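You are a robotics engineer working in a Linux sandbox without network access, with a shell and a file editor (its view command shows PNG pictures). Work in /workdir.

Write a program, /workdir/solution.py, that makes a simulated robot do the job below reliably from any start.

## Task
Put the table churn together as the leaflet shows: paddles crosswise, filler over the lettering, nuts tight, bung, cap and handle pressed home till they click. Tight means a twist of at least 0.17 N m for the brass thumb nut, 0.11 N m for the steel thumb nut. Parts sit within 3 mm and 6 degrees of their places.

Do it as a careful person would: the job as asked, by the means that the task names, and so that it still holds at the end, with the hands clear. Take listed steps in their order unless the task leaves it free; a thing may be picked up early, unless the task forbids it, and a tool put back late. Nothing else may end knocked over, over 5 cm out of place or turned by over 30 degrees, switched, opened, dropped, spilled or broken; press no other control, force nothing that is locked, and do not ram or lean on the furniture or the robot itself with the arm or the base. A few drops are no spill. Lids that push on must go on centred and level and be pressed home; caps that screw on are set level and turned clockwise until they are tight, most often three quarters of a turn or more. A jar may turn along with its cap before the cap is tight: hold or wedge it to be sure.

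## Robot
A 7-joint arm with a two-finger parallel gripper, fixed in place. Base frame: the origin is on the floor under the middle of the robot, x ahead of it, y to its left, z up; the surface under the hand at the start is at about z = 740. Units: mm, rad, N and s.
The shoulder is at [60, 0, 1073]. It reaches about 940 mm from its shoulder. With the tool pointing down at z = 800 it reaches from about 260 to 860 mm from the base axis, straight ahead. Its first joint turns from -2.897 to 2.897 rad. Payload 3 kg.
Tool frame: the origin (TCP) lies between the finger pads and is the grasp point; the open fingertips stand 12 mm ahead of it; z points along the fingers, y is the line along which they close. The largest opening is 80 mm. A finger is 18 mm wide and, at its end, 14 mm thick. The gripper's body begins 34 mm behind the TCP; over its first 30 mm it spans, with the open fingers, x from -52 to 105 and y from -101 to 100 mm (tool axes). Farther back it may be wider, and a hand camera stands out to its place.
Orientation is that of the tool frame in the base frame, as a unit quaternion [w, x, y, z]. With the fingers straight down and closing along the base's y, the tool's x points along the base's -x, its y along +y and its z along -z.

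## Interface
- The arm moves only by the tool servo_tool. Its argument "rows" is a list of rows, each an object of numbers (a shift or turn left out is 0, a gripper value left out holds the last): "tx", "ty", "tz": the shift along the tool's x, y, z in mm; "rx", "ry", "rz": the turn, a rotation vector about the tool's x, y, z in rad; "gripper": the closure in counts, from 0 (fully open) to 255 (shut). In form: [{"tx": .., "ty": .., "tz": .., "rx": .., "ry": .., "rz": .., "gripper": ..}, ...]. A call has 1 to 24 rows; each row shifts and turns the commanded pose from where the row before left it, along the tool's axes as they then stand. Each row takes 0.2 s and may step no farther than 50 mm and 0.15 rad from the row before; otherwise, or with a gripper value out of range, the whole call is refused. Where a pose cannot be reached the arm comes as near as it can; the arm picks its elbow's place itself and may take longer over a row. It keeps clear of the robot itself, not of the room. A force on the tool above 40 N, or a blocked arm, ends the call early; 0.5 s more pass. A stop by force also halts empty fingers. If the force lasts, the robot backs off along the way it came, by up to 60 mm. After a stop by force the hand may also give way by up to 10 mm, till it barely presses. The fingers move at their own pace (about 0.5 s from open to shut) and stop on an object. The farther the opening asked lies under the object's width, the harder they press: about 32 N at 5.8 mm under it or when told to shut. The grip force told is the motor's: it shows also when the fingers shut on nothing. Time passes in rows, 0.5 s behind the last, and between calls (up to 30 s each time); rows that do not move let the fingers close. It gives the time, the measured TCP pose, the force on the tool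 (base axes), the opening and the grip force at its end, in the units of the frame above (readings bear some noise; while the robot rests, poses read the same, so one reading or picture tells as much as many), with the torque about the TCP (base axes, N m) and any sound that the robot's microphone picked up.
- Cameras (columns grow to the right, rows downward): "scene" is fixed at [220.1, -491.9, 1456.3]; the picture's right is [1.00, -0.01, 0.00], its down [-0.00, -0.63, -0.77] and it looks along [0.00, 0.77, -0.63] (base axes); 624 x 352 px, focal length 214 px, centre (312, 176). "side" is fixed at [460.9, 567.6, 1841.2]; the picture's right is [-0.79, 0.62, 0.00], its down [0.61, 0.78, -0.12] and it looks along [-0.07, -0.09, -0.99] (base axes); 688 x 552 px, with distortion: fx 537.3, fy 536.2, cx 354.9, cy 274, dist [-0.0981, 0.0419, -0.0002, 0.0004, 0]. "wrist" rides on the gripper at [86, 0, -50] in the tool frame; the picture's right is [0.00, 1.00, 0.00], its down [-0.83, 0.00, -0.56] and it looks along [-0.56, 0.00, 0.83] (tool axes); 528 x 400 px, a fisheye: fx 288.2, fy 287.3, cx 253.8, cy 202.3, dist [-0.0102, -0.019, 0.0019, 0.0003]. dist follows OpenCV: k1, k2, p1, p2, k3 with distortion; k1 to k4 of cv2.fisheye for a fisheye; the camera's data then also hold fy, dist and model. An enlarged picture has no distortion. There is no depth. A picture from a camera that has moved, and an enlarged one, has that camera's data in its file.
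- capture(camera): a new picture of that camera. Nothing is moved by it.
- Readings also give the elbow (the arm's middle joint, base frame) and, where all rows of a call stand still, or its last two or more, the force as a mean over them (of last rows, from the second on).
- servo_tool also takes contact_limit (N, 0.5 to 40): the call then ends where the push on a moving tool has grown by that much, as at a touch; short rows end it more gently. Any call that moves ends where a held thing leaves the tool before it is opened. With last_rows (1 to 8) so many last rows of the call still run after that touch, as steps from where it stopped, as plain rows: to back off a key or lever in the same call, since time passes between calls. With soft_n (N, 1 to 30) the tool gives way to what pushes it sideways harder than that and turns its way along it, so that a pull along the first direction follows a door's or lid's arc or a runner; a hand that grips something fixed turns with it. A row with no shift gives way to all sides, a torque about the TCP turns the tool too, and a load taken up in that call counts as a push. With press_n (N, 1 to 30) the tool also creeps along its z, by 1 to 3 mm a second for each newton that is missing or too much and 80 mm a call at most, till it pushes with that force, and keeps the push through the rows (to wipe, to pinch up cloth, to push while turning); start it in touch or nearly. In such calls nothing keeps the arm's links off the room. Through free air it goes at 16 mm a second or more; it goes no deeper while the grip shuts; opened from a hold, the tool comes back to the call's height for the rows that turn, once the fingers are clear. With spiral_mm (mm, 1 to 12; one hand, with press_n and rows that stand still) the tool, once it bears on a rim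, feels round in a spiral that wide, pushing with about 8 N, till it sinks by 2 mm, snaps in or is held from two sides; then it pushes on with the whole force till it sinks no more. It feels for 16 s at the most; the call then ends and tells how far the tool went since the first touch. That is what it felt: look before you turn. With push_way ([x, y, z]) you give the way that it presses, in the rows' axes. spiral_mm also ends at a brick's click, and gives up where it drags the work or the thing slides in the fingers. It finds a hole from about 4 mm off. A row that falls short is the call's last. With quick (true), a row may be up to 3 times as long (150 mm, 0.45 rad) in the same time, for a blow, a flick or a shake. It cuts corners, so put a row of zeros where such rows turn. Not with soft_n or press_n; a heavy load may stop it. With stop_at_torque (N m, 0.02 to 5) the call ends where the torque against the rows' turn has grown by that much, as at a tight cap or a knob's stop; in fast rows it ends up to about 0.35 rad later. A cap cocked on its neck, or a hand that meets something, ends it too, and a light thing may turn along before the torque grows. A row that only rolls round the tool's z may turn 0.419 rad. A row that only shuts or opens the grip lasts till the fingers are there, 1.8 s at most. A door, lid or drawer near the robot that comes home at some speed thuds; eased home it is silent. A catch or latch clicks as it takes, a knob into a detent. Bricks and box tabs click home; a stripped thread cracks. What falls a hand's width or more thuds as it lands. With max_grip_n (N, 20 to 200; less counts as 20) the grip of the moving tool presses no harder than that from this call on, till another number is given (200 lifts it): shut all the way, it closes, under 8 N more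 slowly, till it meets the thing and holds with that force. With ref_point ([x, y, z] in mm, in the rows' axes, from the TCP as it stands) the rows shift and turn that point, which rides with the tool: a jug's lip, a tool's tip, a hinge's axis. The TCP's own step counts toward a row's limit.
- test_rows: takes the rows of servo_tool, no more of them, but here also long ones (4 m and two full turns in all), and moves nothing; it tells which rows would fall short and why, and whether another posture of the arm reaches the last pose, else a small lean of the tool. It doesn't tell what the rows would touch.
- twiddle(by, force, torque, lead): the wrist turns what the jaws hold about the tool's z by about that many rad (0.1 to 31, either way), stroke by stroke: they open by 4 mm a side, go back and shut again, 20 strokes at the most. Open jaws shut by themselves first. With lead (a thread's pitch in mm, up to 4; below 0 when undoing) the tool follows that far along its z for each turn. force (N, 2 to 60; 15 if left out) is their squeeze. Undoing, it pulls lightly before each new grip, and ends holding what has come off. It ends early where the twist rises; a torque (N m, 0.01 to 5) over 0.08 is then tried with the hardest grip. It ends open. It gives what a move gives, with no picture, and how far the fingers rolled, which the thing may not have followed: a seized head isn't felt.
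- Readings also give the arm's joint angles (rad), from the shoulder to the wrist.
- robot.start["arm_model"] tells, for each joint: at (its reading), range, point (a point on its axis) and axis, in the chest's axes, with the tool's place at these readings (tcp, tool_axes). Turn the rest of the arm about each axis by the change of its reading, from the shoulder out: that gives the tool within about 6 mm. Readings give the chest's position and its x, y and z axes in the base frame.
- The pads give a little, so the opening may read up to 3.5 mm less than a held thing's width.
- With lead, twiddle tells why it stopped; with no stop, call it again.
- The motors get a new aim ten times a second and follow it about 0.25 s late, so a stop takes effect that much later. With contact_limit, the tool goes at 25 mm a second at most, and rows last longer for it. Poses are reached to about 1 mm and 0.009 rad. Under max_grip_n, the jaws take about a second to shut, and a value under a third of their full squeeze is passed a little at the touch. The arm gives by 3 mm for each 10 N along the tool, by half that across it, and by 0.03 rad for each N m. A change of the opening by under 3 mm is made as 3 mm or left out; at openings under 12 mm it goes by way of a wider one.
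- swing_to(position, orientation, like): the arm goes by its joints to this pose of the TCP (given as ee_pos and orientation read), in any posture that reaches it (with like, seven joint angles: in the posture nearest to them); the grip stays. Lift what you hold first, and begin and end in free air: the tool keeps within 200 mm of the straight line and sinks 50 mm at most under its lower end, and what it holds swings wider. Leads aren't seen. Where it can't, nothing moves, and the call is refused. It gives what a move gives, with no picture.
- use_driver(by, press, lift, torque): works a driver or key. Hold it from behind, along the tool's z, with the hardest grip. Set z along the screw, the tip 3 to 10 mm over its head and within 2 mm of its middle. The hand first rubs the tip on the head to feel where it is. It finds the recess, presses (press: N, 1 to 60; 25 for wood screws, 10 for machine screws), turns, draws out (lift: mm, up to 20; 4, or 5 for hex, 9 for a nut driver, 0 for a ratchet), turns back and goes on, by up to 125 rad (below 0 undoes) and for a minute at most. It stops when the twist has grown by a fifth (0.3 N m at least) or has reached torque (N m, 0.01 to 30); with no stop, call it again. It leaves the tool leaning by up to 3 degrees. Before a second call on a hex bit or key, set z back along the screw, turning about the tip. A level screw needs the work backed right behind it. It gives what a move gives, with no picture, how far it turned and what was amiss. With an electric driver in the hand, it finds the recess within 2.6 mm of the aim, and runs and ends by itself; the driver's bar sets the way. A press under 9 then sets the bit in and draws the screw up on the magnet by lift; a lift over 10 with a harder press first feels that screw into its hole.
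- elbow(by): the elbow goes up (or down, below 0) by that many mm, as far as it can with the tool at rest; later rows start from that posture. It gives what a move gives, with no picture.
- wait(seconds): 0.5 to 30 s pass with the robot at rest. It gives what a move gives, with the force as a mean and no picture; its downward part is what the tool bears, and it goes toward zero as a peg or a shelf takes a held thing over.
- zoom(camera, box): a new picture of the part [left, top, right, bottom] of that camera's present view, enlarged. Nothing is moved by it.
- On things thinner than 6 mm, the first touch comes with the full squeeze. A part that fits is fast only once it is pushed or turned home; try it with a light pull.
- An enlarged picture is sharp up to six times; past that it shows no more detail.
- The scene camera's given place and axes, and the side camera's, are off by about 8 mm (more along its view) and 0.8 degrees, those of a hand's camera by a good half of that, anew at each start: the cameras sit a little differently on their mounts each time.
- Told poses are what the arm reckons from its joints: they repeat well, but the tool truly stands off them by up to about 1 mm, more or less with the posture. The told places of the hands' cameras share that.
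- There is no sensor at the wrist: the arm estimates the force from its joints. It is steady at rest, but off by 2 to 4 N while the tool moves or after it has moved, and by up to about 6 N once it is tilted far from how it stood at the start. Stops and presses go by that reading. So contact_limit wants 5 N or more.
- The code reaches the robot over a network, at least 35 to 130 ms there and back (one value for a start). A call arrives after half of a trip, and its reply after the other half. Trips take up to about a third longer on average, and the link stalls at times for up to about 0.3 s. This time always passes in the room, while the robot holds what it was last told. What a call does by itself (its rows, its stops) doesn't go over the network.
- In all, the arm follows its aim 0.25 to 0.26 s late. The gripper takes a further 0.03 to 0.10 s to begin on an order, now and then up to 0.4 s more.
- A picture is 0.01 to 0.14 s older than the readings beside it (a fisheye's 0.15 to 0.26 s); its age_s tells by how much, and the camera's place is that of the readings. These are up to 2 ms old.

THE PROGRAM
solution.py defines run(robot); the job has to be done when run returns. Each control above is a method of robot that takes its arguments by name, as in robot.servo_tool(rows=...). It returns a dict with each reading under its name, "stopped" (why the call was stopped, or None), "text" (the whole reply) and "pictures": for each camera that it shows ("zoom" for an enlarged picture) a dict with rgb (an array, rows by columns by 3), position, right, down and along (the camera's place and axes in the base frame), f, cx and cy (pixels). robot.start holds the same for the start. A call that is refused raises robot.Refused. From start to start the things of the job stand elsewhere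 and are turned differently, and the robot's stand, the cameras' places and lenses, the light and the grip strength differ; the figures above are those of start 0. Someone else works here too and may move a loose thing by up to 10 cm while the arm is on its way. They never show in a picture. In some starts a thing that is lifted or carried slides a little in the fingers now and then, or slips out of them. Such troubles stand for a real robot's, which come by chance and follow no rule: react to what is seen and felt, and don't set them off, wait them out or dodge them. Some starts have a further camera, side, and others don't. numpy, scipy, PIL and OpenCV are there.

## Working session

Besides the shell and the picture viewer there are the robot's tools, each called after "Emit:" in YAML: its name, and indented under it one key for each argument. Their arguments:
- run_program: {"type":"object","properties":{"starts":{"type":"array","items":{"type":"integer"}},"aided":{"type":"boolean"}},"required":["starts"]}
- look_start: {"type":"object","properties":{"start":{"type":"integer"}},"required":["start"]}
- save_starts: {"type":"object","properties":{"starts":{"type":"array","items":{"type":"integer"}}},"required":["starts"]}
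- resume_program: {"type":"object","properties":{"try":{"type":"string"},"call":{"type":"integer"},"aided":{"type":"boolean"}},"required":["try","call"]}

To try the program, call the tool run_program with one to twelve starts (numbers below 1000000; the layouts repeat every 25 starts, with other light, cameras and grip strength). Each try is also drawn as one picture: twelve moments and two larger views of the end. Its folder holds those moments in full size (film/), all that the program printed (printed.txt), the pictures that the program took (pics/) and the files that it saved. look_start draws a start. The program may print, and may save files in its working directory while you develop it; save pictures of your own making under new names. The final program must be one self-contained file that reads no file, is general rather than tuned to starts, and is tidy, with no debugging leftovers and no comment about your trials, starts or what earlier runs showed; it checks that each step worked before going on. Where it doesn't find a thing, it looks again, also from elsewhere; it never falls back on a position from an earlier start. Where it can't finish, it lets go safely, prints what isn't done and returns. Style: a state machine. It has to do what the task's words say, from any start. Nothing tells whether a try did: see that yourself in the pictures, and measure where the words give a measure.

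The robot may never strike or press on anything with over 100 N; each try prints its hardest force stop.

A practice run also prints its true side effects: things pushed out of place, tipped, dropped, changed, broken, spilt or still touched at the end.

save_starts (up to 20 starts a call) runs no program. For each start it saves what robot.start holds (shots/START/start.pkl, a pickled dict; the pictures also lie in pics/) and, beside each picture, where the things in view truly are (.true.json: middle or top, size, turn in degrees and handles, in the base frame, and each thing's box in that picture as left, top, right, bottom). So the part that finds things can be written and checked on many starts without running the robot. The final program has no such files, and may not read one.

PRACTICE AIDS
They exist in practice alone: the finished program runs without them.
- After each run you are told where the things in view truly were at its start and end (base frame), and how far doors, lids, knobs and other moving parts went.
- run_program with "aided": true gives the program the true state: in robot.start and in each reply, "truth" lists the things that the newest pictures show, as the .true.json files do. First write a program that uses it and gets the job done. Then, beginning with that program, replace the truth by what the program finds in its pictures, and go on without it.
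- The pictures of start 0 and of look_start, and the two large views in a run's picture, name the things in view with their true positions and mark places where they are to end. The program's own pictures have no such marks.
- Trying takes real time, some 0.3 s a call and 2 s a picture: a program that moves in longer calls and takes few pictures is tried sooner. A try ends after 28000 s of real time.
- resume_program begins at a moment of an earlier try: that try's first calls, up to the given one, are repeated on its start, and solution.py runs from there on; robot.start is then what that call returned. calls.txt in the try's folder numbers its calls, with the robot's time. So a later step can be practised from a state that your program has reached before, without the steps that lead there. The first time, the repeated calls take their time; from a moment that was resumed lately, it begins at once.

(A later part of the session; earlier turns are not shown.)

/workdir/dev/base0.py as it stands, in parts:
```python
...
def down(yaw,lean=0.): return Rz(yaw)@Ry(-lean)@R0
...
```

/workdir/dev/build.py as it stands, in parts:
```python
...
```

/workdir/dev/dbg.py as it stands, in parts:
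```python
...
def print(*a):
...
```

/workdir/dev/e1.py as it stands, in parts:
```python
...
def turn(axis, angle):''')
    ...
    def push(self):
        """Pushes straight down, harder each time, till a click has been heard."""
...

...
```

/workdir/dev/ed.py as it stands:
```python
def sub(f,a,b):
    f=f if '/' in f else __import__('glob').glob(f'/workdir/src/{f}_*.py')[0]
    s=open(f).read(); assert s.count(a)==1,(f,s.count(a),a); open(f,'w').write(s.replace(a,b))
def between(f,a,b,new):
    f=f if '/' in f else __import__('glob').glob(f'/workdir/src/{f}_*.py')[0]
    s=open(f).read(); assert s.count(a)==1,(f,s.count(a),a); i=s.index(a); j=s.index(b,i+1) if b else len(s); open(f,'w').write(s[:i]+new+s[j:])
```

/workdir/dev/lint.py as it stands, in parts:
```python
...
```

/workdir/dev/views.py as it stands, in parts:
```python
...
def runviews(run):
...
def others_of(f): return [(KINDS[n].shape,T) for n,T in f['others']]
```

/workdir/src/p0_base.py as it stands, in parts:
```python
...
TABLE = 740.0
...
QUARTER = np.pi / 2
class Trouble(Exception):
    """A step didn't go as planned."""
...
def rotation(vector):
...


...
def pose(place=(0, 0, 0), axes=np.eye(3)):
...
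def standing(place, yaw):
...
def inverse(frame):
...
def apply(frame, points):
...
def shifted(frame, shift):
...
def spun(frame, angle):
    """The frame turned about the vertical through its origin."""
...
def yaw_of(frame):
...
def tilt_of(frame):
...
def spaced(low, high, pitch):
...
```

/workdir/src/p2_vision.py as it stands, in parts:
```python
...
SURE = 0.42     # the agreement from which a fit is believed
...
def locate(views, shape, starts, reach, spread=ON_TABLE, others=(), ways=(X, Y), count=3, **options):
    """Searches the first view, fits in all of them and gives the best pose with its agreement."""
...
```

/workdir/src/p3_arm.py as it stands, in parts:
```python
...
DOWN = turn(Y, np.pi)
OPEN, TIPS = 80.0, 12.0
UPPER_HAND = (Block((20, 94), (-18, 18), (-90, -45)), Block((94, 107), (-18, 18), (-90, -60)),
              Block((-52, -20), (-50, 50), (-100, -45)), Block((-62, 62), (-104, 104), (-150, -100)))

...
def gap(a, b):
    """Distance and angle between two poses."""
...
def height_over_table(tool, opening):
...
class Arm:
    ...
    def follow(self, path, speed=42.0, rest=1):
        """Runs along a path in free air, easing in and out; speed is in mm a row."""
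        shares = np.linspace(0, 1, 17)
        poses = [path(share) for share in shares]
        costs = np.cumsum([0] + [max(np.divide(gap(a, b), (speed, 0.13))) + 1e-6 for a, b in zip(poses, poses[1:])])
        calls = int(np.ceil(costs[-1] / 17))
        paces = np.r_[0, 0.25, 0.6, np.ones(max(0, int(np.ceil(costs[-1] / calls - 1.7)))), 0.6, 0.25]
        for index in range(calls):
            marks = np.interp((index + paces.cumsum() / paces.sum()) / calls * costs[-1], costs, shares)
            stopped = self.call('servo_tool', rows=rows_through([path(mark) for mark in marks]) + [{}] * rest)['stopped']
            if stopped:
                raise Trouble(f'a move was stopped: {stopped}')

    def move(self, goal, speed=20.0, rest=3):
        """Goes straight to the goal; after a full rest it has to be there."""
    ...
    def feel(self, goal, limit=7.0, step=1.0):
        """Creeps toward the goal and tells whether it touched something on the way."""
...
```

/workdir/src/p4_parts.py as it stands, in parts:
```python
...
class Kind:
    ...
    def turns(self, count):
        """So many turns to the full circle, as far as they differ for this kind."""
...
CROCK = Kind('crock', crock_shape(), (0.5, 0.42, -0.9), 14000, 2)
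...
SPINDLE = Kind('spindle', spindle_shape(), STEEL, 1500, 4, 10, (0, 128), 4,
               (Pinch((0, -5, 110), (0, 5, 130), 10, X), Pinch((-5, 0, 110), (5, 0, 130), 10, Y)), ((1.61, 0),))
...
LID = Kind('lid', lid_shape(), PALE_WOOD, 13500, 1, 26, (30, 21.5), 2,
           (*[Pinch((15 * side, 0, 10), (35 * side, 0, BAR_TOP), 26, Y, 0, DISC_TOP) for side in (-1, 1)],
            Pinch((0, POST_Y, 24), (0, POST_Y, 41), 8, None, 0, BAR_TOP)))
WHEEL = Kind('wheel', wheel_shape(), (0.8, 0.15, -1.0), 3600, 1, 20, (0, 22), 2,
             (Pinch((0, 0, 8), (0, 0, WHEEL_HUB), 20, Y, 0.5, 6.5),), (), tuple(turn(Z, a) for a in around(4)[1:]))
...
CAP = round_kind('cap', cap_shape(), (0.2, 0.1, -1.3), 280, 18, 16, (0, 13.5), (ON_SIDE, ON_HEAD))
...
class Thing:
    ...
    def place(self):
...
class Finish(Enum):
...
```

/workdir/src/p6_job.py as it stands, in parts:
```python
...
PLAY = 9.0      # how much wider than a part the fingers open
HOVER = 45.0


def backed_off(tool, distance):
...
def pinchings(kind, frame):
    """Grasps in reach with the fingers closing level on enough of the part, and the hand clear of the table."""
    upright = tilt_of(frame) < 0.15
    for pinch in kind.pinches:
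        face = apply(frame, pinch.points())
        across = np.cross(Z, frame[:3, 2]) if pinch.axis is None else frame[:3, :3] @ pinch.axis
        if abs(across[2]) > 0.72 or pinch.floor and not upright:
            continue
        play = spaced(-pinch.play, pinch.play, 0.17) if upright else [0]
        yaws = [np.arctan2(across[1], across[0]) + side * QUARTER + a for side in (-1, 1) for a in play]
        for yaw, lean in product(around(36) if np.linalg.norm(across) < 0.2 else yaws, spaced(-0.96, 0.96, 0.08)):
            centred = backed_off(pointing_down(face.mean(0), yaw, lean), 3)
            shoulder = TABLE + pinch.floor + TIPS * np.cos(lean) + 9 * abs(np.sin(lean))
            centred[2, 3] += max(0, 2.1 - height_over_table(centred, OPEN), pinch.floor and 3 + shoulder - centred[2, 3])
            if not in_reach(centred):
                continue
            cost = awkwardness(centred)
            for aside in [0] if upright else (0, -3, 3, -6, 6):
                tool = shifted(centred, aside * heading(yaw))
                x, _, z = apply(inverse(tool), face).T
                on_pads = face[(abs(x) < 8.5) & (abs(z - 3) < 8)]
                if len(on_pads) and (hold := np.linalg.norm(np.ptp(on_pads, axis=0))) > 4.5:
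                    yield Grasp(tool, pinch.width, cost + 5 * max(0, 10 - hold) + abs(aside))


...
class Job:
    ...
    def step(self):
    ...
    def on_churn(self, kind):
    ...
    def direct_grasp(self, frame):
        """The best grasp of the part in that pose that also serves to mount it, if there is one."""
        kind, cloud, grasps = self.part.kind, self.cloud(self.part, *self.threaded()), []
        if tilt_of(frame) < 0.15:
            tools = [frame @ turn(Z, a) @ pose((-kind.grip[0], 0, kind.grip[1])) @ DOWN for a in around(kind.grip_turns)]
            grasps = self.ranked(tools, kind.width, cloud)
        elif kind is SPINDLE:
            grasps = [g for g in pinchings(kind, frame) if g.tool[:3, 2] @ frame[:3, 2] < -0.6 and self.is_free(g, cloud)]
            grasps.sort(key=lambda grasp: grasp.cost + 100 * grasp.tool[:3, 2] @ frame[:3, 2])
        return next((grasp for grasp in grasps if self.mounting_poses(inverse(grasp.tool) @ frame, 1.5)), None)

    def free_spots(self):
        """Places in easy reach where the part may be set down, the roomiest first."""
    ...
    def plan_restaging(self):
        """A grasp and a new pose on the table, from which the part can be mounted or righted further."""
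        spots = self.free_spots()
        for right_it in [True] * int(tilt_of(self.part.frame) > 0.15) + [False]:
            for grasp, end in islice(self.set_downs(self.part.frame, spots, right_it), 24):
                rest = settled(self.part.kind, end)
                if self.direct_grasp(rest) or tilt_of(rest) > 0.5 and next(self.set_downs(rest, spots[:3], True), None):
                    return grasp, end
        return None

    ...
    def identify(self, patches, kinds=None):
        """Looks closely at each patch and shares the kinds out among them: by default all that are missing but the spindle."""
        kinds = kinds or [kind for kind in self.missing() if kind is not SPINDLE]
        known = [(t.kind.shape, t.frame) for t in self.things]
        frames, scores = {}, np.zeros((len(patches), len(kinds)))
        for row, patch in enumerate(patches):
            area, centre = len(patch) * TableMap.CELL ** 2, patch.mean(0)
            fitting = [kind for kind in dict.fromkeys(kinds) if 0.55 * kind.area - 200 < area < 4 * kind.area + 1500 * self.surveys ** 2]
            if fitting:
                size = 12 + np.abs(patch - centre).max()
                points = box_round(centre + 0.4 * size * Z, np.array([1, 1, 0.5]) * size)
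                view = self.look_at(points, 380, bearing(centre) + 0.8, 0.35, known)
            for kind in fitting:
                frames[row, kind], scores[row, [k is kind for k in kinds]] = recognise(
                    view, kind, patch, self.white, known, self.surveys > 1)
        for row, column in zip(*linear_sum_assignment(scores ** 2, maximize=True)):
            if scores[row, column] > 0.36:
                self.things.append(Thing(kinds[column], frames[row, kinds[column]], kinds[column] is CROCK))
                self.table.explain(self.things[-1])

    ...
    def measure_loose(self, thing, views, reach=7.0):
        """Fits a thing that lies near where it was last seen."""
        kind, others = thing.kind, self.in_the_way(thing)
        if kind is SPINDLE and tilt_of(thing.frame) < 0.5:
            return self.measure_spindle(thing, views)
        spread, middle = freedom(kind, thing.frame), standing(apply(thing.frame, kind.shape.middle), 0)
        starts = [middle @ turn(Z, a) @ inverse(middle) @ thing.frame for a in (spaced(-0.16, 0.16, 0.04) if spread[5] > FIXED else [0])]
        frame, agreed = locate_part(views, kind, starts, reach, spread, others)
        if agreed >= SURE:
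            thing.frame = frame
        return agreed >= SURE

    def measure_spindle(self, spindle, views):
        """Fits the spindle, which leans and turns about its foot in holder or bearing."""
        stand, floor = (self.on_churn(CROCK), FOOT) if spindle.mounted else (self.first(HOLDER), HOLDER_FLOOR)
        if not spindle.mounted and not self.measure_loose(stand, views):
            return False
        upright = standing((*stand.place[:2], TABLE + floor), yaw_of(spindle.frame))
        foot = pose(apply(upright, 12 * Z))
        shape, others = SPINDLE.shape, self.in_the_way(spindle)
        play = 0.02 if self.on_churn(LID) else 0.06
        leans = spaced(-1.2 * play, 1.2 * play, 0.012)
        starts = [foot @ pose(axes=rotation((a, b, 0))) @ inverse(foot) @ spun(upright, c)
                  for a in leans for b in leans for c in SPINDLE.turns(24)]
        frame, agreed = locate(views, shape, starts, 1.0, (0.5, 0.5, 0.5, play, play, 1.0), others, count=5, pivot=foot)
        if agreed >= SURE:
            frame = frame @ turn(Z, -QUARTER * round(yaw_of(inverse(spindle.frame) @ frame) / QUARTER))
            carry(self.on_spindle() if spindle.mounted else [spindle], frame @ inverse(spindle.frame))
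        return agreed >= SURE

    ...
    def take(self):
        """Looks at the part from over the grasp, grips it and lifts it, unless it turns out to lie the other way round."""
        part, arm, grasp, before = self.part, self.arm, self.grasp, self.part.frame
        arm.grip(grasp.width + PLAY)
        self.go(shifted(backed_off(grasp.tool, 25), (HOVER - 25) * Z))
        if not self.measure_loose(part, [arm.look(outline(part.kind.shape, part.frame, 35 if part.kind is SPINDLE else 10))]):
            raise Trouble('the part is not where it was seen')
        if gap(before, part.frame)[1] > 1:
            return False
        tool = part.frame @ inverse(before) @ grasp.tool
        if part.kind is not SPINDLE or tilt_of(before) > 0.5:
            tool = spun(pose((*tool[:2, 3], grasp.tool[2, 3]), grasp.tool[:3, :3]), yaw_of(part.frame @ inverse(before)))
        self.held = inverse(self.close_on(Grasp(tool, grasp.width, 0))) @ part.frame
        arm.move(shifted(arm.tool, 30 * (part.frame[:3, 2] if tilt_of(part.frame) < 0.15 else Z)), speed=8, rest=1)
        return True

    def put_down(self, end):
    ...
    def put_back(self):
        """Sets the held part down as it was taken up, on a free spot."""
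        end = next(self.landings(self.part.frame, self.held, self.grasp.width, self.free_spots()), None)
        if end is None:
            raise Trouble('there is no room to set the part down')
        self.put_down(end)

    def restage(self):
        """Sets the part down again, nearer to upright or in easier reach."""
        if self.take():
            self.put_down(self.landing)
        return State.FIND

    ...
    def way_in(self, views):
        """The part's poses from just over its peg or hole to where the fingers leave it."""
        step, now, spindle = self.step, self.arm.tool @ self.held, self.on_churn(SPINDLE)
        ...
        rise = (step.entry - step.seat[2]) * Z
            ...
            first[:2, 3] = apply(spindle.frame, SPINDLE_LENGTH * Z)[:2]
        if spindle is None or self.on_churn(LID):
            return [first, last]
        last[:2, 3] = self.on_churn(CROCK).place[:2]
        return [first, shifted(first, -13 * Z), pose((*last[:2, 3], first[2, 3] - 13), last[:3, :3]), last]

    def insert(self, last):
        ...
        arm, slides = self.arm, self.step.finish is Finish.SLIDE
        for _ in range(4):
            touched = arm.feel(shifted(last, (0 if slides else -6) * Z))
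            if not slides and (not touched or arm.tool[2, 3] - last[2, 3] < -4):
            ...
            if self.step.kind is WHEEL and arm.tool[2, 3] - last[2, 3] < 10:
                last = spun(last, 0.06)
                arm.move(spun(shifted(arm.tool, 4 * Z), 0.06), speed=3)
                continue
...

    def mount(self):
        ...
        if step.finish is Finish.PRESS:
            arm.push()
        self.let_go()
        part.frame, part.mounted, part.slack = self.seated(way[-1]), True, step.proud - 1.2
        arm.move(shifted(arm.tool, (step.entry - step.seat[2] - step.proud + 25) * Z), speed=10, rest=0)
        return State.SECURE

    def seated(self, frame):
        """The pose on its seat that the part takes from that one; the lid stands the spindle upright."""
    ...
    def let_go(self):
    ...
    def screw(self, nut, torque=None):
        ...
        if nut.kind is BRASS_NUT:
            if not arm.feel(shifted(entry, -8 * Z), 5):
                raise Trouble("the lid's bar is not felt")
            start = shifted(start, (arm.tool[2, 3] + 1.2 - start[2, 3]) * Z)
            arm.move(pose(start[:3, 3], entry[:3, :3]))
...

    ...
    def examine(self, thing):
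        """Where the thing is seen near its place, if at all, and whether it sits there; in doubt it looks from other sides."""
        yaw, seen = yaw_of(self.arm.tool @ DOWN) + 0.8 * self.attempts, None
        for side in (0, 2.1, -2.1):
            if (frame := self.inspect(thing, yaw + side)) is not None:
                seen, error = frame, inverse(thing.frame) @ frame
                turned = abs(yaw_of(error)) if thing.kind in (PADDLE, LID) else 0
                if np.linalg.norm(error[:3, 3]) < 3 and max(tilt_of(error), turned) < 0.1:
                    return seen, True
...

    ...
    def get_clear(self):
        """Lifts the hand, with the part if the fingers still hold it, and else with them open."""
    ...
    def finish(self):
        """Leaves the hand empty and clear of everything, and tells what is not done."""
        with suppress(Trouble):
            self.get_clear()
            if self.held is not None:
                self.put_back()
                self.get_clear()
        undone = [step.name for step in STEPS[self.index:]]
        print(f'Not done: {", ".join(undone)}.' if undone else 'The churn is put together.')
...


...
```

```bash
cd /workdir/dev; rm -rf src_bak3; cp -r ../src src_bak3; python3 - <<'E'
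from ed import *
# A
sub('p3','''"""Runs along a path in free air, easing in and out; speed is in mm a row."""''','''"""Runs along a path in free air, easing in and out and sinking slowly; speed is in mm a row."""''')
sub('p3','''        costs = np.cumsum([0] + [max(np.divide(gap(a, b), (speed, 0.13))) + 1e-6 for a, b in zip(poses, poses[1:])])
''','''        steps = [(*gap(a, b), a[2, 3] - b[2, 3]) for a, b in zip(poses, poses[1:])]
        costs = np.r_[0, np.cumsum(np.divide(steps, (speed, 0.13, SINKING)).max(1) + 1e-6)]
''')
sub('p3','OPEN, TIPS = 80.0, 12.0\n','OPEN, TIPS = 80.0, 12.0\nSINKING = 10.0      # mm a row: slow enough for a force stop to be gentle\n')
# B
sub('p6','''        arm.move(shifted(arm.tool, 30 * (part.frame[:3, 2] if tilt_of(part.frame) < 0.15 else Z)), speed=8, rest=1)
        return True
''','''        if arm.feel(shifted(arm.tool, 30 * (part.frame[:3, 2] if tilt_of(part.frame) < UPRIGHT else Z)), 12, 3):
            self.let_go()
            if part.place[2] > TABLE + 30:
                part.frame, part.mounted = self.seated(part.frame), True
            raise Trouble('the part is stuck')
        return True
''')
sub('p6','''        yaw, seen = yaw_of(self.arm.tool @ DOWN) + 0.8 * self.attempts, None
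''','''        yaw, seen = yaw_of(self.arm.tool @ DOWN) + 0.8 * self.attempts, None
        allowed = 6 if self.step.finish is Finish.PRESS and self.arm.clicks else 3
''')
sub('p6','np.linalg.norm(error[:3, 3]) < 3 and','np.linalg.norm(error[:3, 3]) < allowed and')
sub('p6','''    upright = tilt_of(frame) < 0.15
''','''    upright = tilt_of(frame) < UPRIGHT
''')
sub('p6','''        if tilt_of(frame) < 0.15:
''','''        if tilt_of(frame) < UPRIGHT:
''')
sub('p6','int(tilt_of(self.part.frame) > 0.15)','int(tilt_of(self.part.frame) > UPRIGHT)')
sub('p6','HOVER = 45.0\n','HOVER = 45.0\nUPRIGHT = 0.25  # the tilt up to which a part counts as standing\n')
# C
sub('p6','''        if spindle is None or self.on_churn(LID):
            return [first, last]
        last[:2, 3] = self.on_churn(CROCK).place[:2]
        return''','''            last[:2, 3] = (self.on_churn(LID) or self.on_churn(CROCK)).place[:2]
        if spindle is None or self.on_churn(LID):
            return [first, last]
        return''')
sub('p6','''            arm.push()
        self.let_go()
''','''            arm.push()
        if step.kind is CAP:
            arm.move(pose((*last[:2, 3], arm.tool[2, 3]), last[:3, :3]), speed=2)
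        self.let_go()
''')
# D
between('p6','''        play = 0.02 if self.on_churn(LID) else 0.06
''','''        if agreed >= SURE:
            frame = frame @ turn(Z, -QUARTER''','''        frame, agreed = upright, 0.0
        for play in (0.025,) if self.on_churn(LID) else (0.06, 0.14):
            if agreed < SURE + 0.08:
                leans = spaced(-1.2 * play, 1.2 * play, max(0.012, play / 8))
                starts = [foot @ pose(axes=rotation((a, b, 0))) @ inverse(foot) @ spun(upright, c)
                          for a in leans for b in leans for c in SPINDLE.turns(24)]
                found = locate(views, shape, starts, 1.0, (0.5, 0.5, 0.05, play, play, 1.0), others, count=5, pivot=foot)
                frame, agreed = max((frame, agreed), found, key=lambda item: item[1])
''')
# E
sub('p6','if scores[row, column] > 0.36:','if scores[row, column] > (0.45 if kinds[column] is SPINDLE else 0.36):')
# F
sub('p6','''        for _ in range(4):
            touched''','''        for _ in range(9 if self.step.kind is WHEEL else 4):
            touched''')
sub('p6','''                last = spun(last, 0.06)
                arm.move(spun(shifted(arm.tool, 4 * Z), 0.06), speed=3)''','''                last = spun(last, 0.035)
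                arm.move(spun(shifted(arm.tool, 4 * Z), 0.035), speed=3)''')
# G
sub('p6','''self.grasp.width, self.free_spots()), None)
        if end is None''','''self.grasp.width, self.free_spots()[self.attempts % 4:]), None)
        if end is None''')
between('p6','''        with suppress(Trouble):
            self.get_clear()
            if self.held''','''        undone =''','''        for action in (self.put_back, self.lower_here):
            with suppress(Trouble):
                self.get_clear()
            with suppress(Trouble):
                if self.held is not None:
                    action()
        with suppress(Trouble):
            self.get_clear()
''')
sub('p6','''    def restage(self):''','''    def lower_here(self):
        """Lets go of the held part where it first touches on its way straight down."""
        self.arm.feel(shifted(self.arm.tool, -height_over_table(self.arm.tool, OPEN) * Z), 5, 2)
        self.let_go()

    def restage(self):''')
# H
sub('p6','''arm.feel(shifted(entry, -8 * Z), 5):''','''arm.feel(shifted(entry, -8 * Z), 5, 0.6):''')
sub('p6','''(arm.tool[2, 3] + 1.2 - start[2, 3])''','''(arm.tool[2, 3] + 0.9 - start[2, 3])''')
E
python3 build.py; python3 lint.py; cat views.py; grep -n "spindle" ../runs/029_start8/log.txt | cut -c1-200 | head -40
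```

```text
2007 lines
longest line 143
from lib import *
KINDS={k.name:k for k in list(globals().values()) if isinstance(k,Kind)}
def runviews(run):
    run=glob.glob(f'/workdir/runs/{run}*')[0]; D=pickle.load(open(run+'/log.pkl','rb'))
    files=sorted(glob.glob(run+'/pics/*_zoom.png'),key=lambda f:int(f.split('/')[-1].split('_')[0]))[-len(D['views']):]
    assert len(files)==len(D['views']),(len(files),len(D['views']))
    class Lazy(dict):
        def __missing__(s,n):
            e=D['views'][n]; f=files[sorted(D['views']).index(n)]
            v=View(dict(rgb=cv2.imread(f)[...,::-1],f=e['f'],cx=e['c'][0]+.5,cy=e['c'][1]+.5),e['tool'],e['w'],e['mount'].copy(),e.get('load') and (KINDS[e['load'][0]].shape,e['load'][1]))
            v.truth=e['truth']; v.n=n; s[n]=v; return v
    return Lazy(),D
def others_of(f): return [(KINDS[n].shape,T) for n,T in f['others']]
1:== survey [spindle] call 0 t=0 wall=0
7:   patch#58 A=332 [463. 735.] ('spindle holder', 45) [ 0.17  0.17 -0.84] handle=0.18/t1.4 steel nut=0.13/t3.1 cap=0.13/t0.0 0.8s
8:== study_crock [spindle] call 66 t=132 wall=140
11:== shift_churn [spindle] call 77 t=157 wall=159
17:== pick [spindle] call 92 t=188 wall=185
19:   fit#96 spindle holder 0.65 [444.19 694.75 739.68] yaw 65.7 tilt 0.0 (0.1s)
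20:   fit#96 spindle 0.64 [444.24 694.75 744.55] yaw 81.0 tilt 3.3 (2.5s)
23:spindle: a move was stopped: stopped in row 7: the held thing left the tool; the commanded pose is now the measured one
24:== recover [spindle] call 100 t=203 wall=200
27:== survey [spindle] call 103 t=209 wall=205
31:   fit#135 spindle holder 0.63 [444.44 695.59 740.22] yaw 66.2 tilt 0.0 (0.2s)
32:   fit#135 spindle 0.31 [444.56 695.35 744.84] yaw 93.6 tilt 4.2 (2.5s)
33:   fit#141 spindle 0.14 [520.84 533.55 748.05] yaw 117.1 tilt 5.5 (3.0s)
34:   patch#146 A=1352 [865. 454.] ('churn lid', 147) [ 0.01  0.01 -0.07] spindle=0.36/t1.6 1.5s
35:   patch#148 A=1304 [611. 757.] ('spindle holder', 179) [ 0.01  0.01 -0.22] spindle=0.23/t1.6 1.5s
36:== shift_churn [spindle] call 148 t=297 wall=282
38:spindle: there is no way to take the part and mount it
39:== recover [spindle] call 151 t=304 wall=289
42:== survey [spindle] call 154 t=310 wall=293
46:   fit#187 spindle holder 0.42 [444.46 695.52 740.5 ] yaw 66.3 tilt 0.0 (0.2s)
47:   fit#192 spindle 0.14 [520.09 536.12 747.99] yaw 55.8 tilt 4.5 (3.5s)
48:   patch#197 A=852 [864. 448.] ('churn lid', 141) [ 0.01  0.01 -0.05] spindle=0.35/t1.6 1.6s
49:   patch#200 A=1112 [611. 753.] ('spindle holder', 178) [0.02 0.02 0.12] spindle=0.26/t1.6 1.6s
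50:spindle: not found: spindle
51:== recover [spindle] call 200 t=396 wall=369
54:== survey [spindle] call 203 t=403 wall=374
58:   fit#236 spindle holder 0.51 [443.92 695.09 739.57] yaw 66.4 tilt 0.0 (0.2s)
59:   fit#236 spindle 0.33 [442.22 694.57 743.61] yaw 92.1 tilt 6.5 (2.8s)
60:   fit#242 spindle 0.13 [520.96 534.95 747.59] yaw 77.6 tilt 4.0 (3.1s)
61:   patch#248 A=1412 [867. 452.] ('churn lid', 146) [ 0.02  0.01 -0.07] spindle=0.39/t1.6 1.4s
62:   patch#250 A=1228 [608. 755.] ('spindle holder', 176) [0.02 0.02 0.07] spindle=0.27/t1.6 1.5s
63:== shift_churn [spindle] call 250 t=506 wall=466
65:spindle: there is no way to take the part and mount it
66:== recover [spindle] call 254 t=516 wall=475
69:== survey [spindle] call 257 t=523 wall=479
73:   fit#291 spindle holder 0.56 [443.92 694.57 738.49] yaw 66.3 tilt 0.0 (0.2s)
74:   fit#291 spindle 0.34 [443.68 694.05 743.71] yaw 93.6 tilt 4.2 (2.7s)
75:   fit#300 spindle 0.12 [522.56 530.4  748.03] yaw 56.6 tilt 4.0 (3.2s)
76:   patch#308 A=1012 [868. 451.] ('churn lid', 146) [ 0.01  0.01 -0.17] spindle=0.39/t1.6 1.6s
77:   patch#311 A=1224 [610. 756.] ('spindle holder', 178) [-0.    0.   -0.11] spindle=0.24/t1.6 1.7s
```

```bash
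cd /workdir/dev; cat lib.py; cat > t_lean.py <<'E'
from views import *
import time
V,D=runviews('029_start8')
for f in D['fits']:
    if f['shape']=='spindle' and f['views'][0] in (96,135,187,236,291,141,242):
        views=[V[n] for n in f['views']]
        foot=f['k']['pivot']; upright=f['starts'][len(f['starts'])//2]
        upright=standing(foot[:3,3]-12*Z,yaw_of(foot))
        for zs in (0.05,0.5):
          for play in (0.06,0.14):
            t=time.time()
            leans = spaced(-1.2 * play, 1.2 * play, max(0.012, play / 8))
            starts = [foot @ pose(axes=rotation((a, b, 0))) @ inverse(foot) @ spun(upright, c) for a in leans for b in leans for c in SPINDLE.turns(24)]
            T,s=locate(views, SPINDLE.shape, starts, 1.0, (0.5, 0.5, zs, play, play, 1.0), others_of(f), count=5, pivot=foot)
            print(f['views'],zs,play,round(s,2),T[:3,3].round(1),round(np.degrees(tilt_of(T)),1),apply(T,76*Z).round(1),round(time.time()-t,1),[(t['centre'],t['tilt']) for t in views[0].truth if t['name']=='churn spindle'])
E
timeout 500 python3 t_lean.py
```

```text
import glob,pickle,sys,time,json
for f in sorted(glob.glob('/workdir/src/p[0-9]_*.py')): exec(compile(open(f).read(),f,'exec'))
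def draw(view,items,k=1.5,others=()):
    im=cv2.resize(np.uint8(view.image),None,fx=k,fy=k,interpolation=cv2.INTER_CUBIC)
    for sh,T in items:
        P,uv,n=view.edges(sh,T,others)
        if not len(P): continue
        off,st=view.nearest_edges(uv,n,3)
        for p,o,s in zip(uv,off,st): cv2.circle(im,tuple(np.int32(((p+.5)*k-.5)*16)),int(16*1.3),(0,90,255) if abs(o)<1.5 and s>.3 else (255,0,255),-1,cv2.LINE_AA,4)
    return im
def save(name,ims,cols,sz=None):
    if sz: ims=[cv2.resize(i,(sz,int(sz*i.shape[0]/i.shape[1])),interpolation=cv2.INTER_AREA) for i in ims]
    ims=list(ims)
    while len(ims)%cols: ims.append(np.zeros_like(ims[0]))
    cv2.imwrite(name,np.vstack([np.hstack(ims[i:i+cols]) for i in range(0,len(ims),cols)])[...,::-1])
def label(im,t): cv2.putText(im,t,(4,22),0,.7,(0,0,0),4); cv2.putText(im,t,(4,22),0,.7,(255,255,0),1); return im
NOM=pose((86,0,-50),squared_up(np.array([[0,1,0],[-.8269,0,-.5624],[-.5624,0,.8269]]).T))
def axes_of(pic):
    u,_,vt=np.linalg.svd(np.array([pic['right'],pic['down'],pic['along']],float).T); return u@vt
def oldviews(run,mount):
    L=pickle.load(open(f'/workdir/runs/{run}/log.pkl','rb'))
    return [View(e['pic'],pose(e['p'],axes_of(e['pic'])@NOM[:3,:3].T),e['w'],mount) for e in L]
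def newviews(run):
    D=pickle.load(open(f'/workdir/runs/{run}/log.pkl','rb')); mount=D['mount'].copy()
    V=[View(e['pic'],e['tool'],e['w'],mount) for e in D['log']]
    for v,e in zip(V,D['log']): v.tag=e['tag']; v.truth=e.get('truth',[])
    return V
def truths(V):
    T={}
    for v in V:
        for t in v.truth: T[(t['name'],tuple(t['centre']))]=t
    return list(T.values())
def tframe(t): return standing((*t['centre'][:2],740),np.radians(t['yaw']))
[96] 0.05 0.06 0.64 [444.3 694.8 744.3] 3.3 [442.4 690.9 820.2] 2.5 [([442.0, 691.0, 821.0], 3)]
[96] 0.05 0.14 0.64 [444.2 694.8 744.3] 3.3 [442.4 690.9 820.2] 6.2 [([442.0, 691.0, 821.0], 3)]
[96] 0.5 0.06 0.64 [444.3 694.8 744.5] 3.3 [442.3 690.9 820.3] 2.6 [([442.0, 691.0, 821.0], 3)]
[96] 0.5 0.14 0.64 [444.3 694.8 744.5] 3.3 [442.3 690.8 820.4] 6.3 [([442.0, 691.0, 821.0], 3)]
[135, 138] 0.05 0.06 0.3 [444.8 695.5 744.3] 4.2 [444.8 689.9 820.1] 2.6 [([445.0, 686.0, 821.0], 8)]
[135, 138] 0.05 0.14 0.63 [444.2 696.9 744.4] 8.2 [446.2 686.3 819.7] 6.3 [([445.0, 686.0, 821.0], 8)]
[135, 138] 0.5 0.06 0.31 [444.7 695.4 744.9] 4.3 [444.9 689.7 820.7] 2.5 [([445.0, 686.0, 821.0], 8)]
[135, 138] 0.5 0.14 0.66 [444.2 696.9 744.8] 8.2 [446.2 686.3 820.1] 6.2 [([445.0, 686.0, 821.0], 8)]
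[141, 143] 0.05 0.06 0.12 [524.4 536.4 748. ] 3.9 [521.4 532.2 823.9] 2.8 [([445.0, 686.0, 821.0], 8)]
[141, 143] 0.05 0.14 0.15 [522.  534.2 748.2] 10.8 [513.4 522.8 822.9] 6.8 [([445.0, 686.0, 821.0], 8)]
[141, 143] 0.5 0.06 0.13 [520.9 535.5 748.5] 4.2 [520.2 530.  824.3] 2.7 [([445.0, 686.0, 821.0], 8)]
[141, 143] 0.5 0.14 0.15 [522.  534.2 748.2] 10.8 [513.4 522.8 822.8] 7.0 [([445.0, 686.0, 821.0], 8)]
[236, 239] 0.05 0.06 0.33 [442.4 694.8 744.4] 6.6 [448.6 688.7 819.8] 2.7 [([445.0, 686.0, 821.0], 8)]
[236, 239] 0.05 0.14 0.59 [443.5 696.1 744.4] 8.2 [445.4 685.4 819.6] 6.5 [([445.0, 686.0, 821.0], 8)]
[236, 239] 0.5 0.06 0.31 [442.3 694.6 743.7] 6.5 [448.8 689.  819.2] 2.6 [([445.0, 686.0, 821.0], 8)]
[236, 239] 0.5 0.14 0.69 [443.4 696.  743.1] 8.1 [445.3 685.4 818.4] 6.6 [([445.0, 686.0, 821.0], 8)]
[242, 244] 0.05 0.06 0.12 [521.6 534.7 748. ] 4.1 [524.3 539.4 823.8] 2.9 [([445.0, 686.0, 821.0], 8)]
[242, 244] 0.05 0.14 0.17 [522.3 531.4 748.3] 12.7 [533.4 544.  822.4] 6.9 [([445.0, 686.0, 821.0], 8)]
[242, 244] 0.5 0.06 0.12 [520.3 534.6 747.5] 5.4 [525.2 539.8 823.2] 2.8 [([445.0, 686.0, 821.0], 8)]
[242, 244] 0.5 0.14 0.17 [519.2 533.1 748.1] 13.0 [531.2 545.3 822.2] 7.1 [([445.0, 686.0, 821.0], 8)]
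[291, 295] 0.05 0.06 0.34 [443.8 694.5 744.3] 4.6 [446.7 689.1 820.1] 2.7 [([445.0, 686.0, 821.0], 8)]
[291, 295] 0.05 0.14 0.47 [443.8 695.3 744.4] 7.7 [445.9 685.4 819.7] 6.7 [([445.0, 686.0, 821.0], 8)]
[291, 295] 0.5 0.06 0.35 [443.7 694.2 743.5] 4.5 [446.6 689.  819.3] 2.6 [([445.0, 686.0, 821.0], 8)]
[291, 295] 0.5 0.14 0.63 [443.8 695.6 742.7] 8.2 [445.8 685.  817.9] 6.7 [([445.0, 686.0, 821.0], 8)]
```

```bash
cd /workdir/dev; python3 - <<'E'
from ed import *
sub('p6','(0.5, 0.5, 0.05, play, play, 1.0)','(0.5, 0.5, 0.5, play, play, 1.0)')
E
python3 build.py; python3 lint.py; python3 build.py dbg.py
```

```text
2007 lines
longest line 143
2136 lines
```

Emit:
run_program:
  starts: [18,8,20,21,22,23]
  aided: true

```text
start 18: the program ran to its end; ended at 1630 s after 687 calls; force stops 1, the hardest at 40 N; side effects: none; picture: runs/030_start18/film.png
truly, at the start (base frame, mm): churn crock middle [542.0, 341.0, 804.0], turned -36.0 degrees; churn spindle middle [462.0, 481.0, 821.0], turned -55.0 degrees; churn paddle middle [279.0, 706.0, 752.0], turned -165.0 degrees; churn paddle middle [571.0, 483.0, 752.0], turned -40.0 degrees; paddle collar middle [356.0, 299.0, 747.0], turned 126.0 degrees; churn lid middle [715.0, 38.0, 767.0], turned 141.0 degrees; churn pinion middle [280.0, 431.0, 750.0], turned 28.0 degrees; crank wheel middle [623.0, 190.0, 760.0], turned -109.0 degrees; brass thumb nut middle [479.0, 704.0, 747.0], turned 1.0 degrees; brass thumb nut middle [712.0, 387.0, 747.0], turned 177.0 degrees; spindle cap middle [475.0, 254.0, 748.0], turned -154.0 degrees; steel thumb nut middle [534.0, 155.0, 746.0], turned 134.0 degrees; crank handle middle [567.0, 85.0, 750.0], turned 41.0 degrees; filler bung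 middle [534.0, 572.0, 752.0], turned -28.0 degrees; spindle holder middle [466.0, 482.0, 749.0], turned -70.0 degrees
truly, at the end (base frame, mm): churn crock middle [542.0, 343.0, 804.0], turned -35.0 degrees; churn spindle middle [541.0, 342.0, 824.0], turned -123.0 degrees; churn paddle middle [542.0, 342.0, 820.0], turned -123.0 degrees; churn paddle middle [542.0, 342.0, 782.0], turned -33.0 degrees; paddle collar middle [541.0, 343.0, 801.0], turned 109.0 degrees; churn lid middle [542.0, 343.0, 867.0], turned -35.0 degrees; churn pinion middle [541.0, 342.0, 872.0], turned -33.0 degrees; crank wheel middle [568.0, 380.0, 882.0], turned -98.0 degrees; brass thumb nut middle [478.0, 387.0, 859.0], turned 37.0 degrees; brass thumb nut middle [606.0, 298.0, 859.0], turned -96.0 degrees; spindle cap middle [541.0, 343.0, 897.0], turned -143.0 degrees; steel thumb nut middle [569.0, 380.0, 889.0], turned 150.0 degrees; crank handle middle [565.0, 353.0, 907.0], turned -42.0 degrees; filler bung middle [521.0, 312.0, 852.0], turned -32.0 degrees; spindle holder middle [466.0, 482.0, 749.0], turned -70.0 degrees; table churn leaflet middle [792.0, 514.0, 873.0], turned -47.0 degrees
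#687 The churn is put together. wall=2436 rss=348

start 8: the program ran to its end; ended at 1870 s after 794 calls; force stops 0; side effects: none; picture: runs/030_start8/film.png
truly, at the start (base frame, mm): churn crock middle [551.0, 570.0, 804.0], turned 57.0 degrees; churn spindle middle [442.0, 691.0, 821.0], turned -9.0 degrees; churn paddle middle [381.0, 623.0, 752.0], turned -47.0 degrees; churn paddle middle [364.0, 790.0, 752.0], turned -117.0 degrees; paddle collar middle [643.0, 376.0, 747.0], turned -68.0 degrees; churn lid middle [792.0, 327.0, 767.0], turned 118.0 degrees; churn pinion middle [304.0, 622.0, 750.0], turned 70.0 degrees; crank wheel middle [819.0, 87.0, 760.0], turned -23.0 degrees; brass thumb nut middle [533.0, 344.0, 747.0], turned 162.0 degrees; brass thumb nut middle [408.0, 483.0, 747.0], turned 75.0 degrees; spindle cap middle [206.0, 637.0, 748.0], turned -146.0 degrees; steel thumb nut middle [643.0, 312.0, 746.0], turned 170.0 degrees; crank handle middle [659.0, 202.0, 750.0], turned -170.0 degrees; filler bung middle [466.0, 358.0, 752.0], turned -130.0 degrees
truly, at the end (base frame, mm): churn crock middle [519.0, 529.0, 804.0], turned 56.0 degrees; churn spindle middle [518.0, 529.0, 824.0], turned -32.0 degrees; churn paddle middle [519.0, 529.0, 782.0], turned 57.0 degrees; churn paddle middle [518.0, 529.0, 820.0], turned -32.0 degrees; paddle collar middle [519.0, 528.0, 801.0], turned -56.0 degrees; churn lid middle [519.0, 528.0, 867.0], turned 57.0 degrees; churn pinion middle [519.0, 529.0, 872.0], turned -32.0 degrees; crank wheel middle [481.0, 553.0, 882.0], turned 2.0 degrees; brass thumb nut middle [562.0, 593.0, 859.0], turned 158.0 degrees; brass thumb nut middle [475.0, 464.0, 859.0],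 turned 103.0 degrees; spindle cap middle [518.0, 529.0, 897.0], turned -180.0 degrees; steel thumb nut middle [480.0, 553.0, 889.0], turned 140.0 degrees; crank handle middle [507.0, 554.0, 907.0], turned 104.0 degrees; filler bung middle [550.0, 508.0, 852.0], turned -44.0 degrees; spindle holder middle [443.0, 695.0, 749.0], turned -24.0 degrees; table churn leaflet middle [806.0, 657.0, 873.0], turned -50.0 degrees
#272 lid: row 6: the held thing left the tool
#701 handle: the part is not where it was seen
#794 The churn is put together. wall=2723 rss=348

start 20: the program ran to its end; ended at 1728 s after 734 calls; force stops 0; side effects: none; picture: runs/030_start20/film.png
truly, at the start (base frame, mm): churn crock middle [611.0, -95.0, 804.0], turned 89.0 degrees; churn spindle middle [648.0, 53.0, 821.0], turned -69.0 degrees; churn paddle middle [651.0, 247.0, 752.0], turned -66.0 degrees; churn paddle middle [459.0, 50.0, 752.0], turned 54.0 degrees; paddle collar middle [653.0, 163.0, 747.0], turned -24.0 degrees; churn lid middle [716.0, -313.0, 767.0], turned -77.0 degrees; churn pinion middle [564.0, 303.0, 750.0], turned 133.0 degrees; crank wheel middle [753.0, -78.0, 760.0], turned -78.0 degrees; brass thumb nut middle [542.0, 73.0, 747.0], turned -3.0 degrees; brass thumb nut middle [481.0, -416.0, 747.0], turned -168.0 degrees; spindle cap middle [762.0, 75.0, 748.0], turned -98.0 degrees; steel thumb nut middle [474.0, -351.0, 746.0], turned 12.0 degrees; crank handle middle [539.0, -479.0, 750.0], turned 172.0 degrees; filler bung middle [489.0, 258.0, 752.0], turned -90.0 degrees
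truly, at the end (base frame, mm): churn crock middle [549.0, -83.0, 804.0], turned 68.0 degrees; churn spindle middle [549.0, -83.0, 824.0], turned -104.0 degrees; churn paddle middle [549.0, -83.0, 820.0], turned 170.0 degrees; churn paddle middle [548.0, -83.0, 782.0], turned 75.0 degrees; paddle collar middle [549.0, -83.0, 801.0], turned -70.0 degrees; churn lid middle [550.0, -83.0, 867.0], turned 68.0 degrees; churn pinion middle [549.0, -83.0, 872.0], turned 76.0 degrees; crank wheel middle [507.0, -66.0, 882.0], turned 13.0 degrees; brass thumb nut middle [578.0, -11.0, 860.0], turned -5.0 degrees; brass thumb nut middle [520.0, -156.0, 859.0], turned -136.0 degrees; spindle cap middle [549.0, -83.0, 897.0], turned -113.0 degrees; steel thumb nut middle [507.0, -66.0, 889.0], turned 44.0 degrees; crank handle middle [533.0, -60.0, 908.0], turned -176.0 degrees; filler bung middle [584.0, -97.0, 853.0], turned -172.0 degrees; spindle holder middle [652.0, 53.0, 749.0], turned -84.0 degrees; table churn leaflet middle [911.0, -65.0, 873.0], turned -90.0 degrees
#637 handle: the part is not where it was seen
#734 The churn is put together. wall=2506 rss=331

start 21: the program ran to its end; ended at 1742 s after 745 calls; force stops 0; side effects: none; picture: runs/030_start21/film.png
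truly, at the start (base frame, mm): churn crock middle [506.0, 491.0, 804.0], turned 133.0 degrees; churn spindle middle [357.0, 622.0, 821.0], turned -42.0 degrees; churn paddle middle [278.0, 584.0, 752.0], turned -52.0 degrees; churn paddle middle [326.0, 466.0, 752.0], turned 22.0 degrees; paddle collar middle [386.0, 371.0, 747.0], turned -165.0 degrees; churn lid middle [856.0, 197.0, 767.0], turned -141.0 degrees; churn pinion middle [512.0, 624.0, 750.0], turned -100.0 degrees; crank wheel middle [515.0, 173.0, 760.0], turned -66.0 degrees; brass thumb nut middle [613.0, 235.0, 747.0], turned 68.0 degrees; brass thumb nut middle [406.0, 428.0, 747.0], turned 173.0 degrees; spindle cap middle [215.0, 436.0, 748.0], turned -94.0 degrees; steel thumb nut middle [559.0, 110.0, 746.0], turned 95.0 degrees; crank handle middle [465.0, 344.0, 750.0], turned -165.0 degrees; filler bung middle [635.0, 315.0, 752.0], turned 59.0 degrees
truly, at the end (base frame, mm): churn crock middle [519.0, 471.0, 804.0], turned 134.0 degrees; churn spindle middle [519.0, 471.0, 824.0], turned -135.0 degrees; churn paddle middle [519.0, 471.0, 820.0], turned -135.0 degrees; churn paddle middle [519.0, 471.0, 782.0], turned 134.0 degrees; paddle collar middle [518.0, 470.0, 801.0], turned -167.0 degrees; churn lid middle [519.0, 471.0, 867.0], turned 134.0 degrees; churn pinion middle [519.0, 471.0, 872.0], turned 45.0 degrees; crank wheel middle [487.0, 439.0, 882.0], turned 7.0 degrees; brass thumb nut middle [572.0, 414.0, 859.0], turned 120.0 degrees; brass thumb nut middle [465.0, 528.0, 859.0], turned -112.0 degrees; spindle cap middle [519.0, 471.0, 897.0], turned -110.0 degrees; steel thumb nut middle [486.0, 439.0, 889.0], turned 102.0 degrees; crank handle middle [513.0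, 442.0, 907.0], turned -6.0 degrees; filler bung middle [546.0, 497.0, 852.0], turned 58.0 degrees; table churn leaflet middle [767.0, 603.0, 873.0], turned -46.0 degrees; spindle holder middle [360.0, 624.0, 749.0], turned -57.0 degrees
#171 second paddle: the part is not where it was seen
#745 The churn is put together. wall=2609 rss=353

start 22: the program ran to its end; ended at 1692 s after 685 calls; force stops 0; side effects: none; picture: runs/030_start22/film.png
truly, at the start (base frame, mm): churn crock middle [577.0, 329.0, 804.0], turned 46.0 degrees; churn spindle middle [454.0, 540.0, 821.0], turned -15.0 degrees; churn paddle middle [574.0, 629.0, 752.0], turned -146.0 degrees; churn paddle middle [708.0, 467.0, 752.0], turned -89.0 degrees; paddle collar middle [382.0, 381.0, 747.0], turned -78.0 degrees; churn lid middle [841.0, 192.0, 767.0], turned 53.0 degrees; churn pinion middle [395.0, 783.0, 750.0], turned 75.0 degrees; crank wheel middle [838.0, -12.0, 760.0], turned 57.0 degrees; brass thumb nut middle [605.0, 194.0, 747.0], turned -54.0 degrees; brass thumb nut middle [719.0, 26.0, 747.0], turned -158.0 degrees; spindle cap middle [412.0, 334.0, 748.0], turned 47.0 degrees; steel thumb nut middle [767.0, 303.0, 746.0], turned -123.0 degrees; crank handle middle [742.0, 91.0, 750.0], turned -177.0 degrees; filler bung middle [610.0, 130.0, 752.0], turned 154.0 degrees
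truly, at the end (base frame, mm): churn crock middle [577.0, 329.0, 804.0], turned 38.0 degrees; churn spindle middle [577.0, 329.0, 824.0], turned -50.0 degrees; churn paddle middle [576.0, 329.0, 820.0], turned -50.0 degrees; churn paddle middle [576.0, 329.0, 782.0], turned -140.0 degrees; paddle collar middle [576.0, 328.0, 801.0], turned -98.0 degrees; churn lid middle [577.0, 329.0, 867.0], turned 37.0 degrees; churn pinion middle [576.0, 329.0, 872.0], turned 130.0 degrees; crank wheel middle [549.0, 365.0, 882.0], turned -17.0 degrees; brass thumb nut middle [639.0, 377.0, 859.0], turned -123.0 degrees; brass thumb nut middle [515.0, 281.0, 859.0], turned 156.0 degrees; spindle cap middle [577.0, 329.0, 897.0], turned 86.0 degrees; steel thumb nut middle [549.0, 366.0, 889.0], turned -168.0 degrees; crank handle middle [575.0, 357.0, 907.0], turned -31.0 degrees; filler bung middle [599.0, 300.0, 852.0], turned -109.0 degrees; spindle holder middle [456.0, 543.0, 749.0], turned -30.0 degrees; table churn leaflet middle [906.0, 553.0, 873.0], turned -47.0 degrees
#685 The churn is put together. wall=2524 rss=346

start 23: the program ran to its end; ended at 1628 s after 682 calls; force stops 0; side effects: none; picture: runs/030_start23/film.png
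truly, at the start (base frame, mm): churn crock middle [475.0, 486.0, 804.0], turned -39.0 degrees; churn spindle middle [358.0, 594.0, 821.0], turned -45.0 degrees; churn paddle middle [303.0, 507.0, 752.0], turned -124.0 degrees; churn paddle middle [201.0, 554.0, 752.0], turned 116.0 degrees; paddle collar middle [417.0, 314.0, 747.0], turned 139.0 degrees; churn lid middle [636.0, 293.0, 767.0], turned -48.0 degrees; churn pinion middle [314.0, 644.0, 750.0], turned 163.0 degrees; crank wheel middle [647.0, -15.0, 760.0], turned -119.0 degrees; brass thumb nut middle [224.0, 734.0, 747.0], turned -19.0 degrees; brass thumb nut middle [670.0, 84.0, 747.0], turned 119.0 degrees; spindle cap middle [125.0, 500.0, 748.0], turned 128.0 degrees; steel thumb nut middle [474.0, 324.0, 746.0], turned -21.0 degrees; crank handle middle [780.0, 222.0, 750.0], turned -20.0 degrees; filler bung middle [460.0, 166.0, 752.0], turned 56.0 degrees
truly, at the end (base frame, mm): churn crock middle [480.0, 480.0, 804.0], turned -39.0 degrees; churn spindle middle [480.0, 479.0, 824.0], turned -127.0 degrees; churn paddle middle [480.0, 479.0, 782.0], turned -39.0 degrees; churn paddle middle [480.0, 479.0, 820.0], turned 51.0 degrees; paddle collar middle [479.0, 479.0, 801.0], turned 145.0 degrees; churn lid middle [481.0, 480.0, 867.0], turned -39.0 degrees; churn pinion middle [480.0, 480.0, 872.0], turned 143.0 degrees; crank wheel middle [509.0, 515.0, 882.0], turned -103.0 degrees; brass thumb nut middle [420.0, 529.0, 859.0], turned 148.0 degrees; brass thumb nut middle [540.0, 430.0, 859.0], turned -131.0 degrees; spindle cap middle [480.0, 479.0, 897.0], turned 89.0 degrees; steel thumb nut middle [510.0, 515.0, 889.0], turned -12.0 degrees; crank handle middle [503.0,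 489.0, 907.0], turned 59.0 degrees; filler bung middle [457.0, 451.0, 852.0], turned 61.0 degrees; table churn leaflet middle [590.0, 712.0, 873.0], turned -39.0 degrees; spindle holder middle [362.0, 596.0, 749.0], turned -60.0 degrees
#486 wheel: the part is not where it was seen
#682 The churn is put together. wall=2440 rss=337
```

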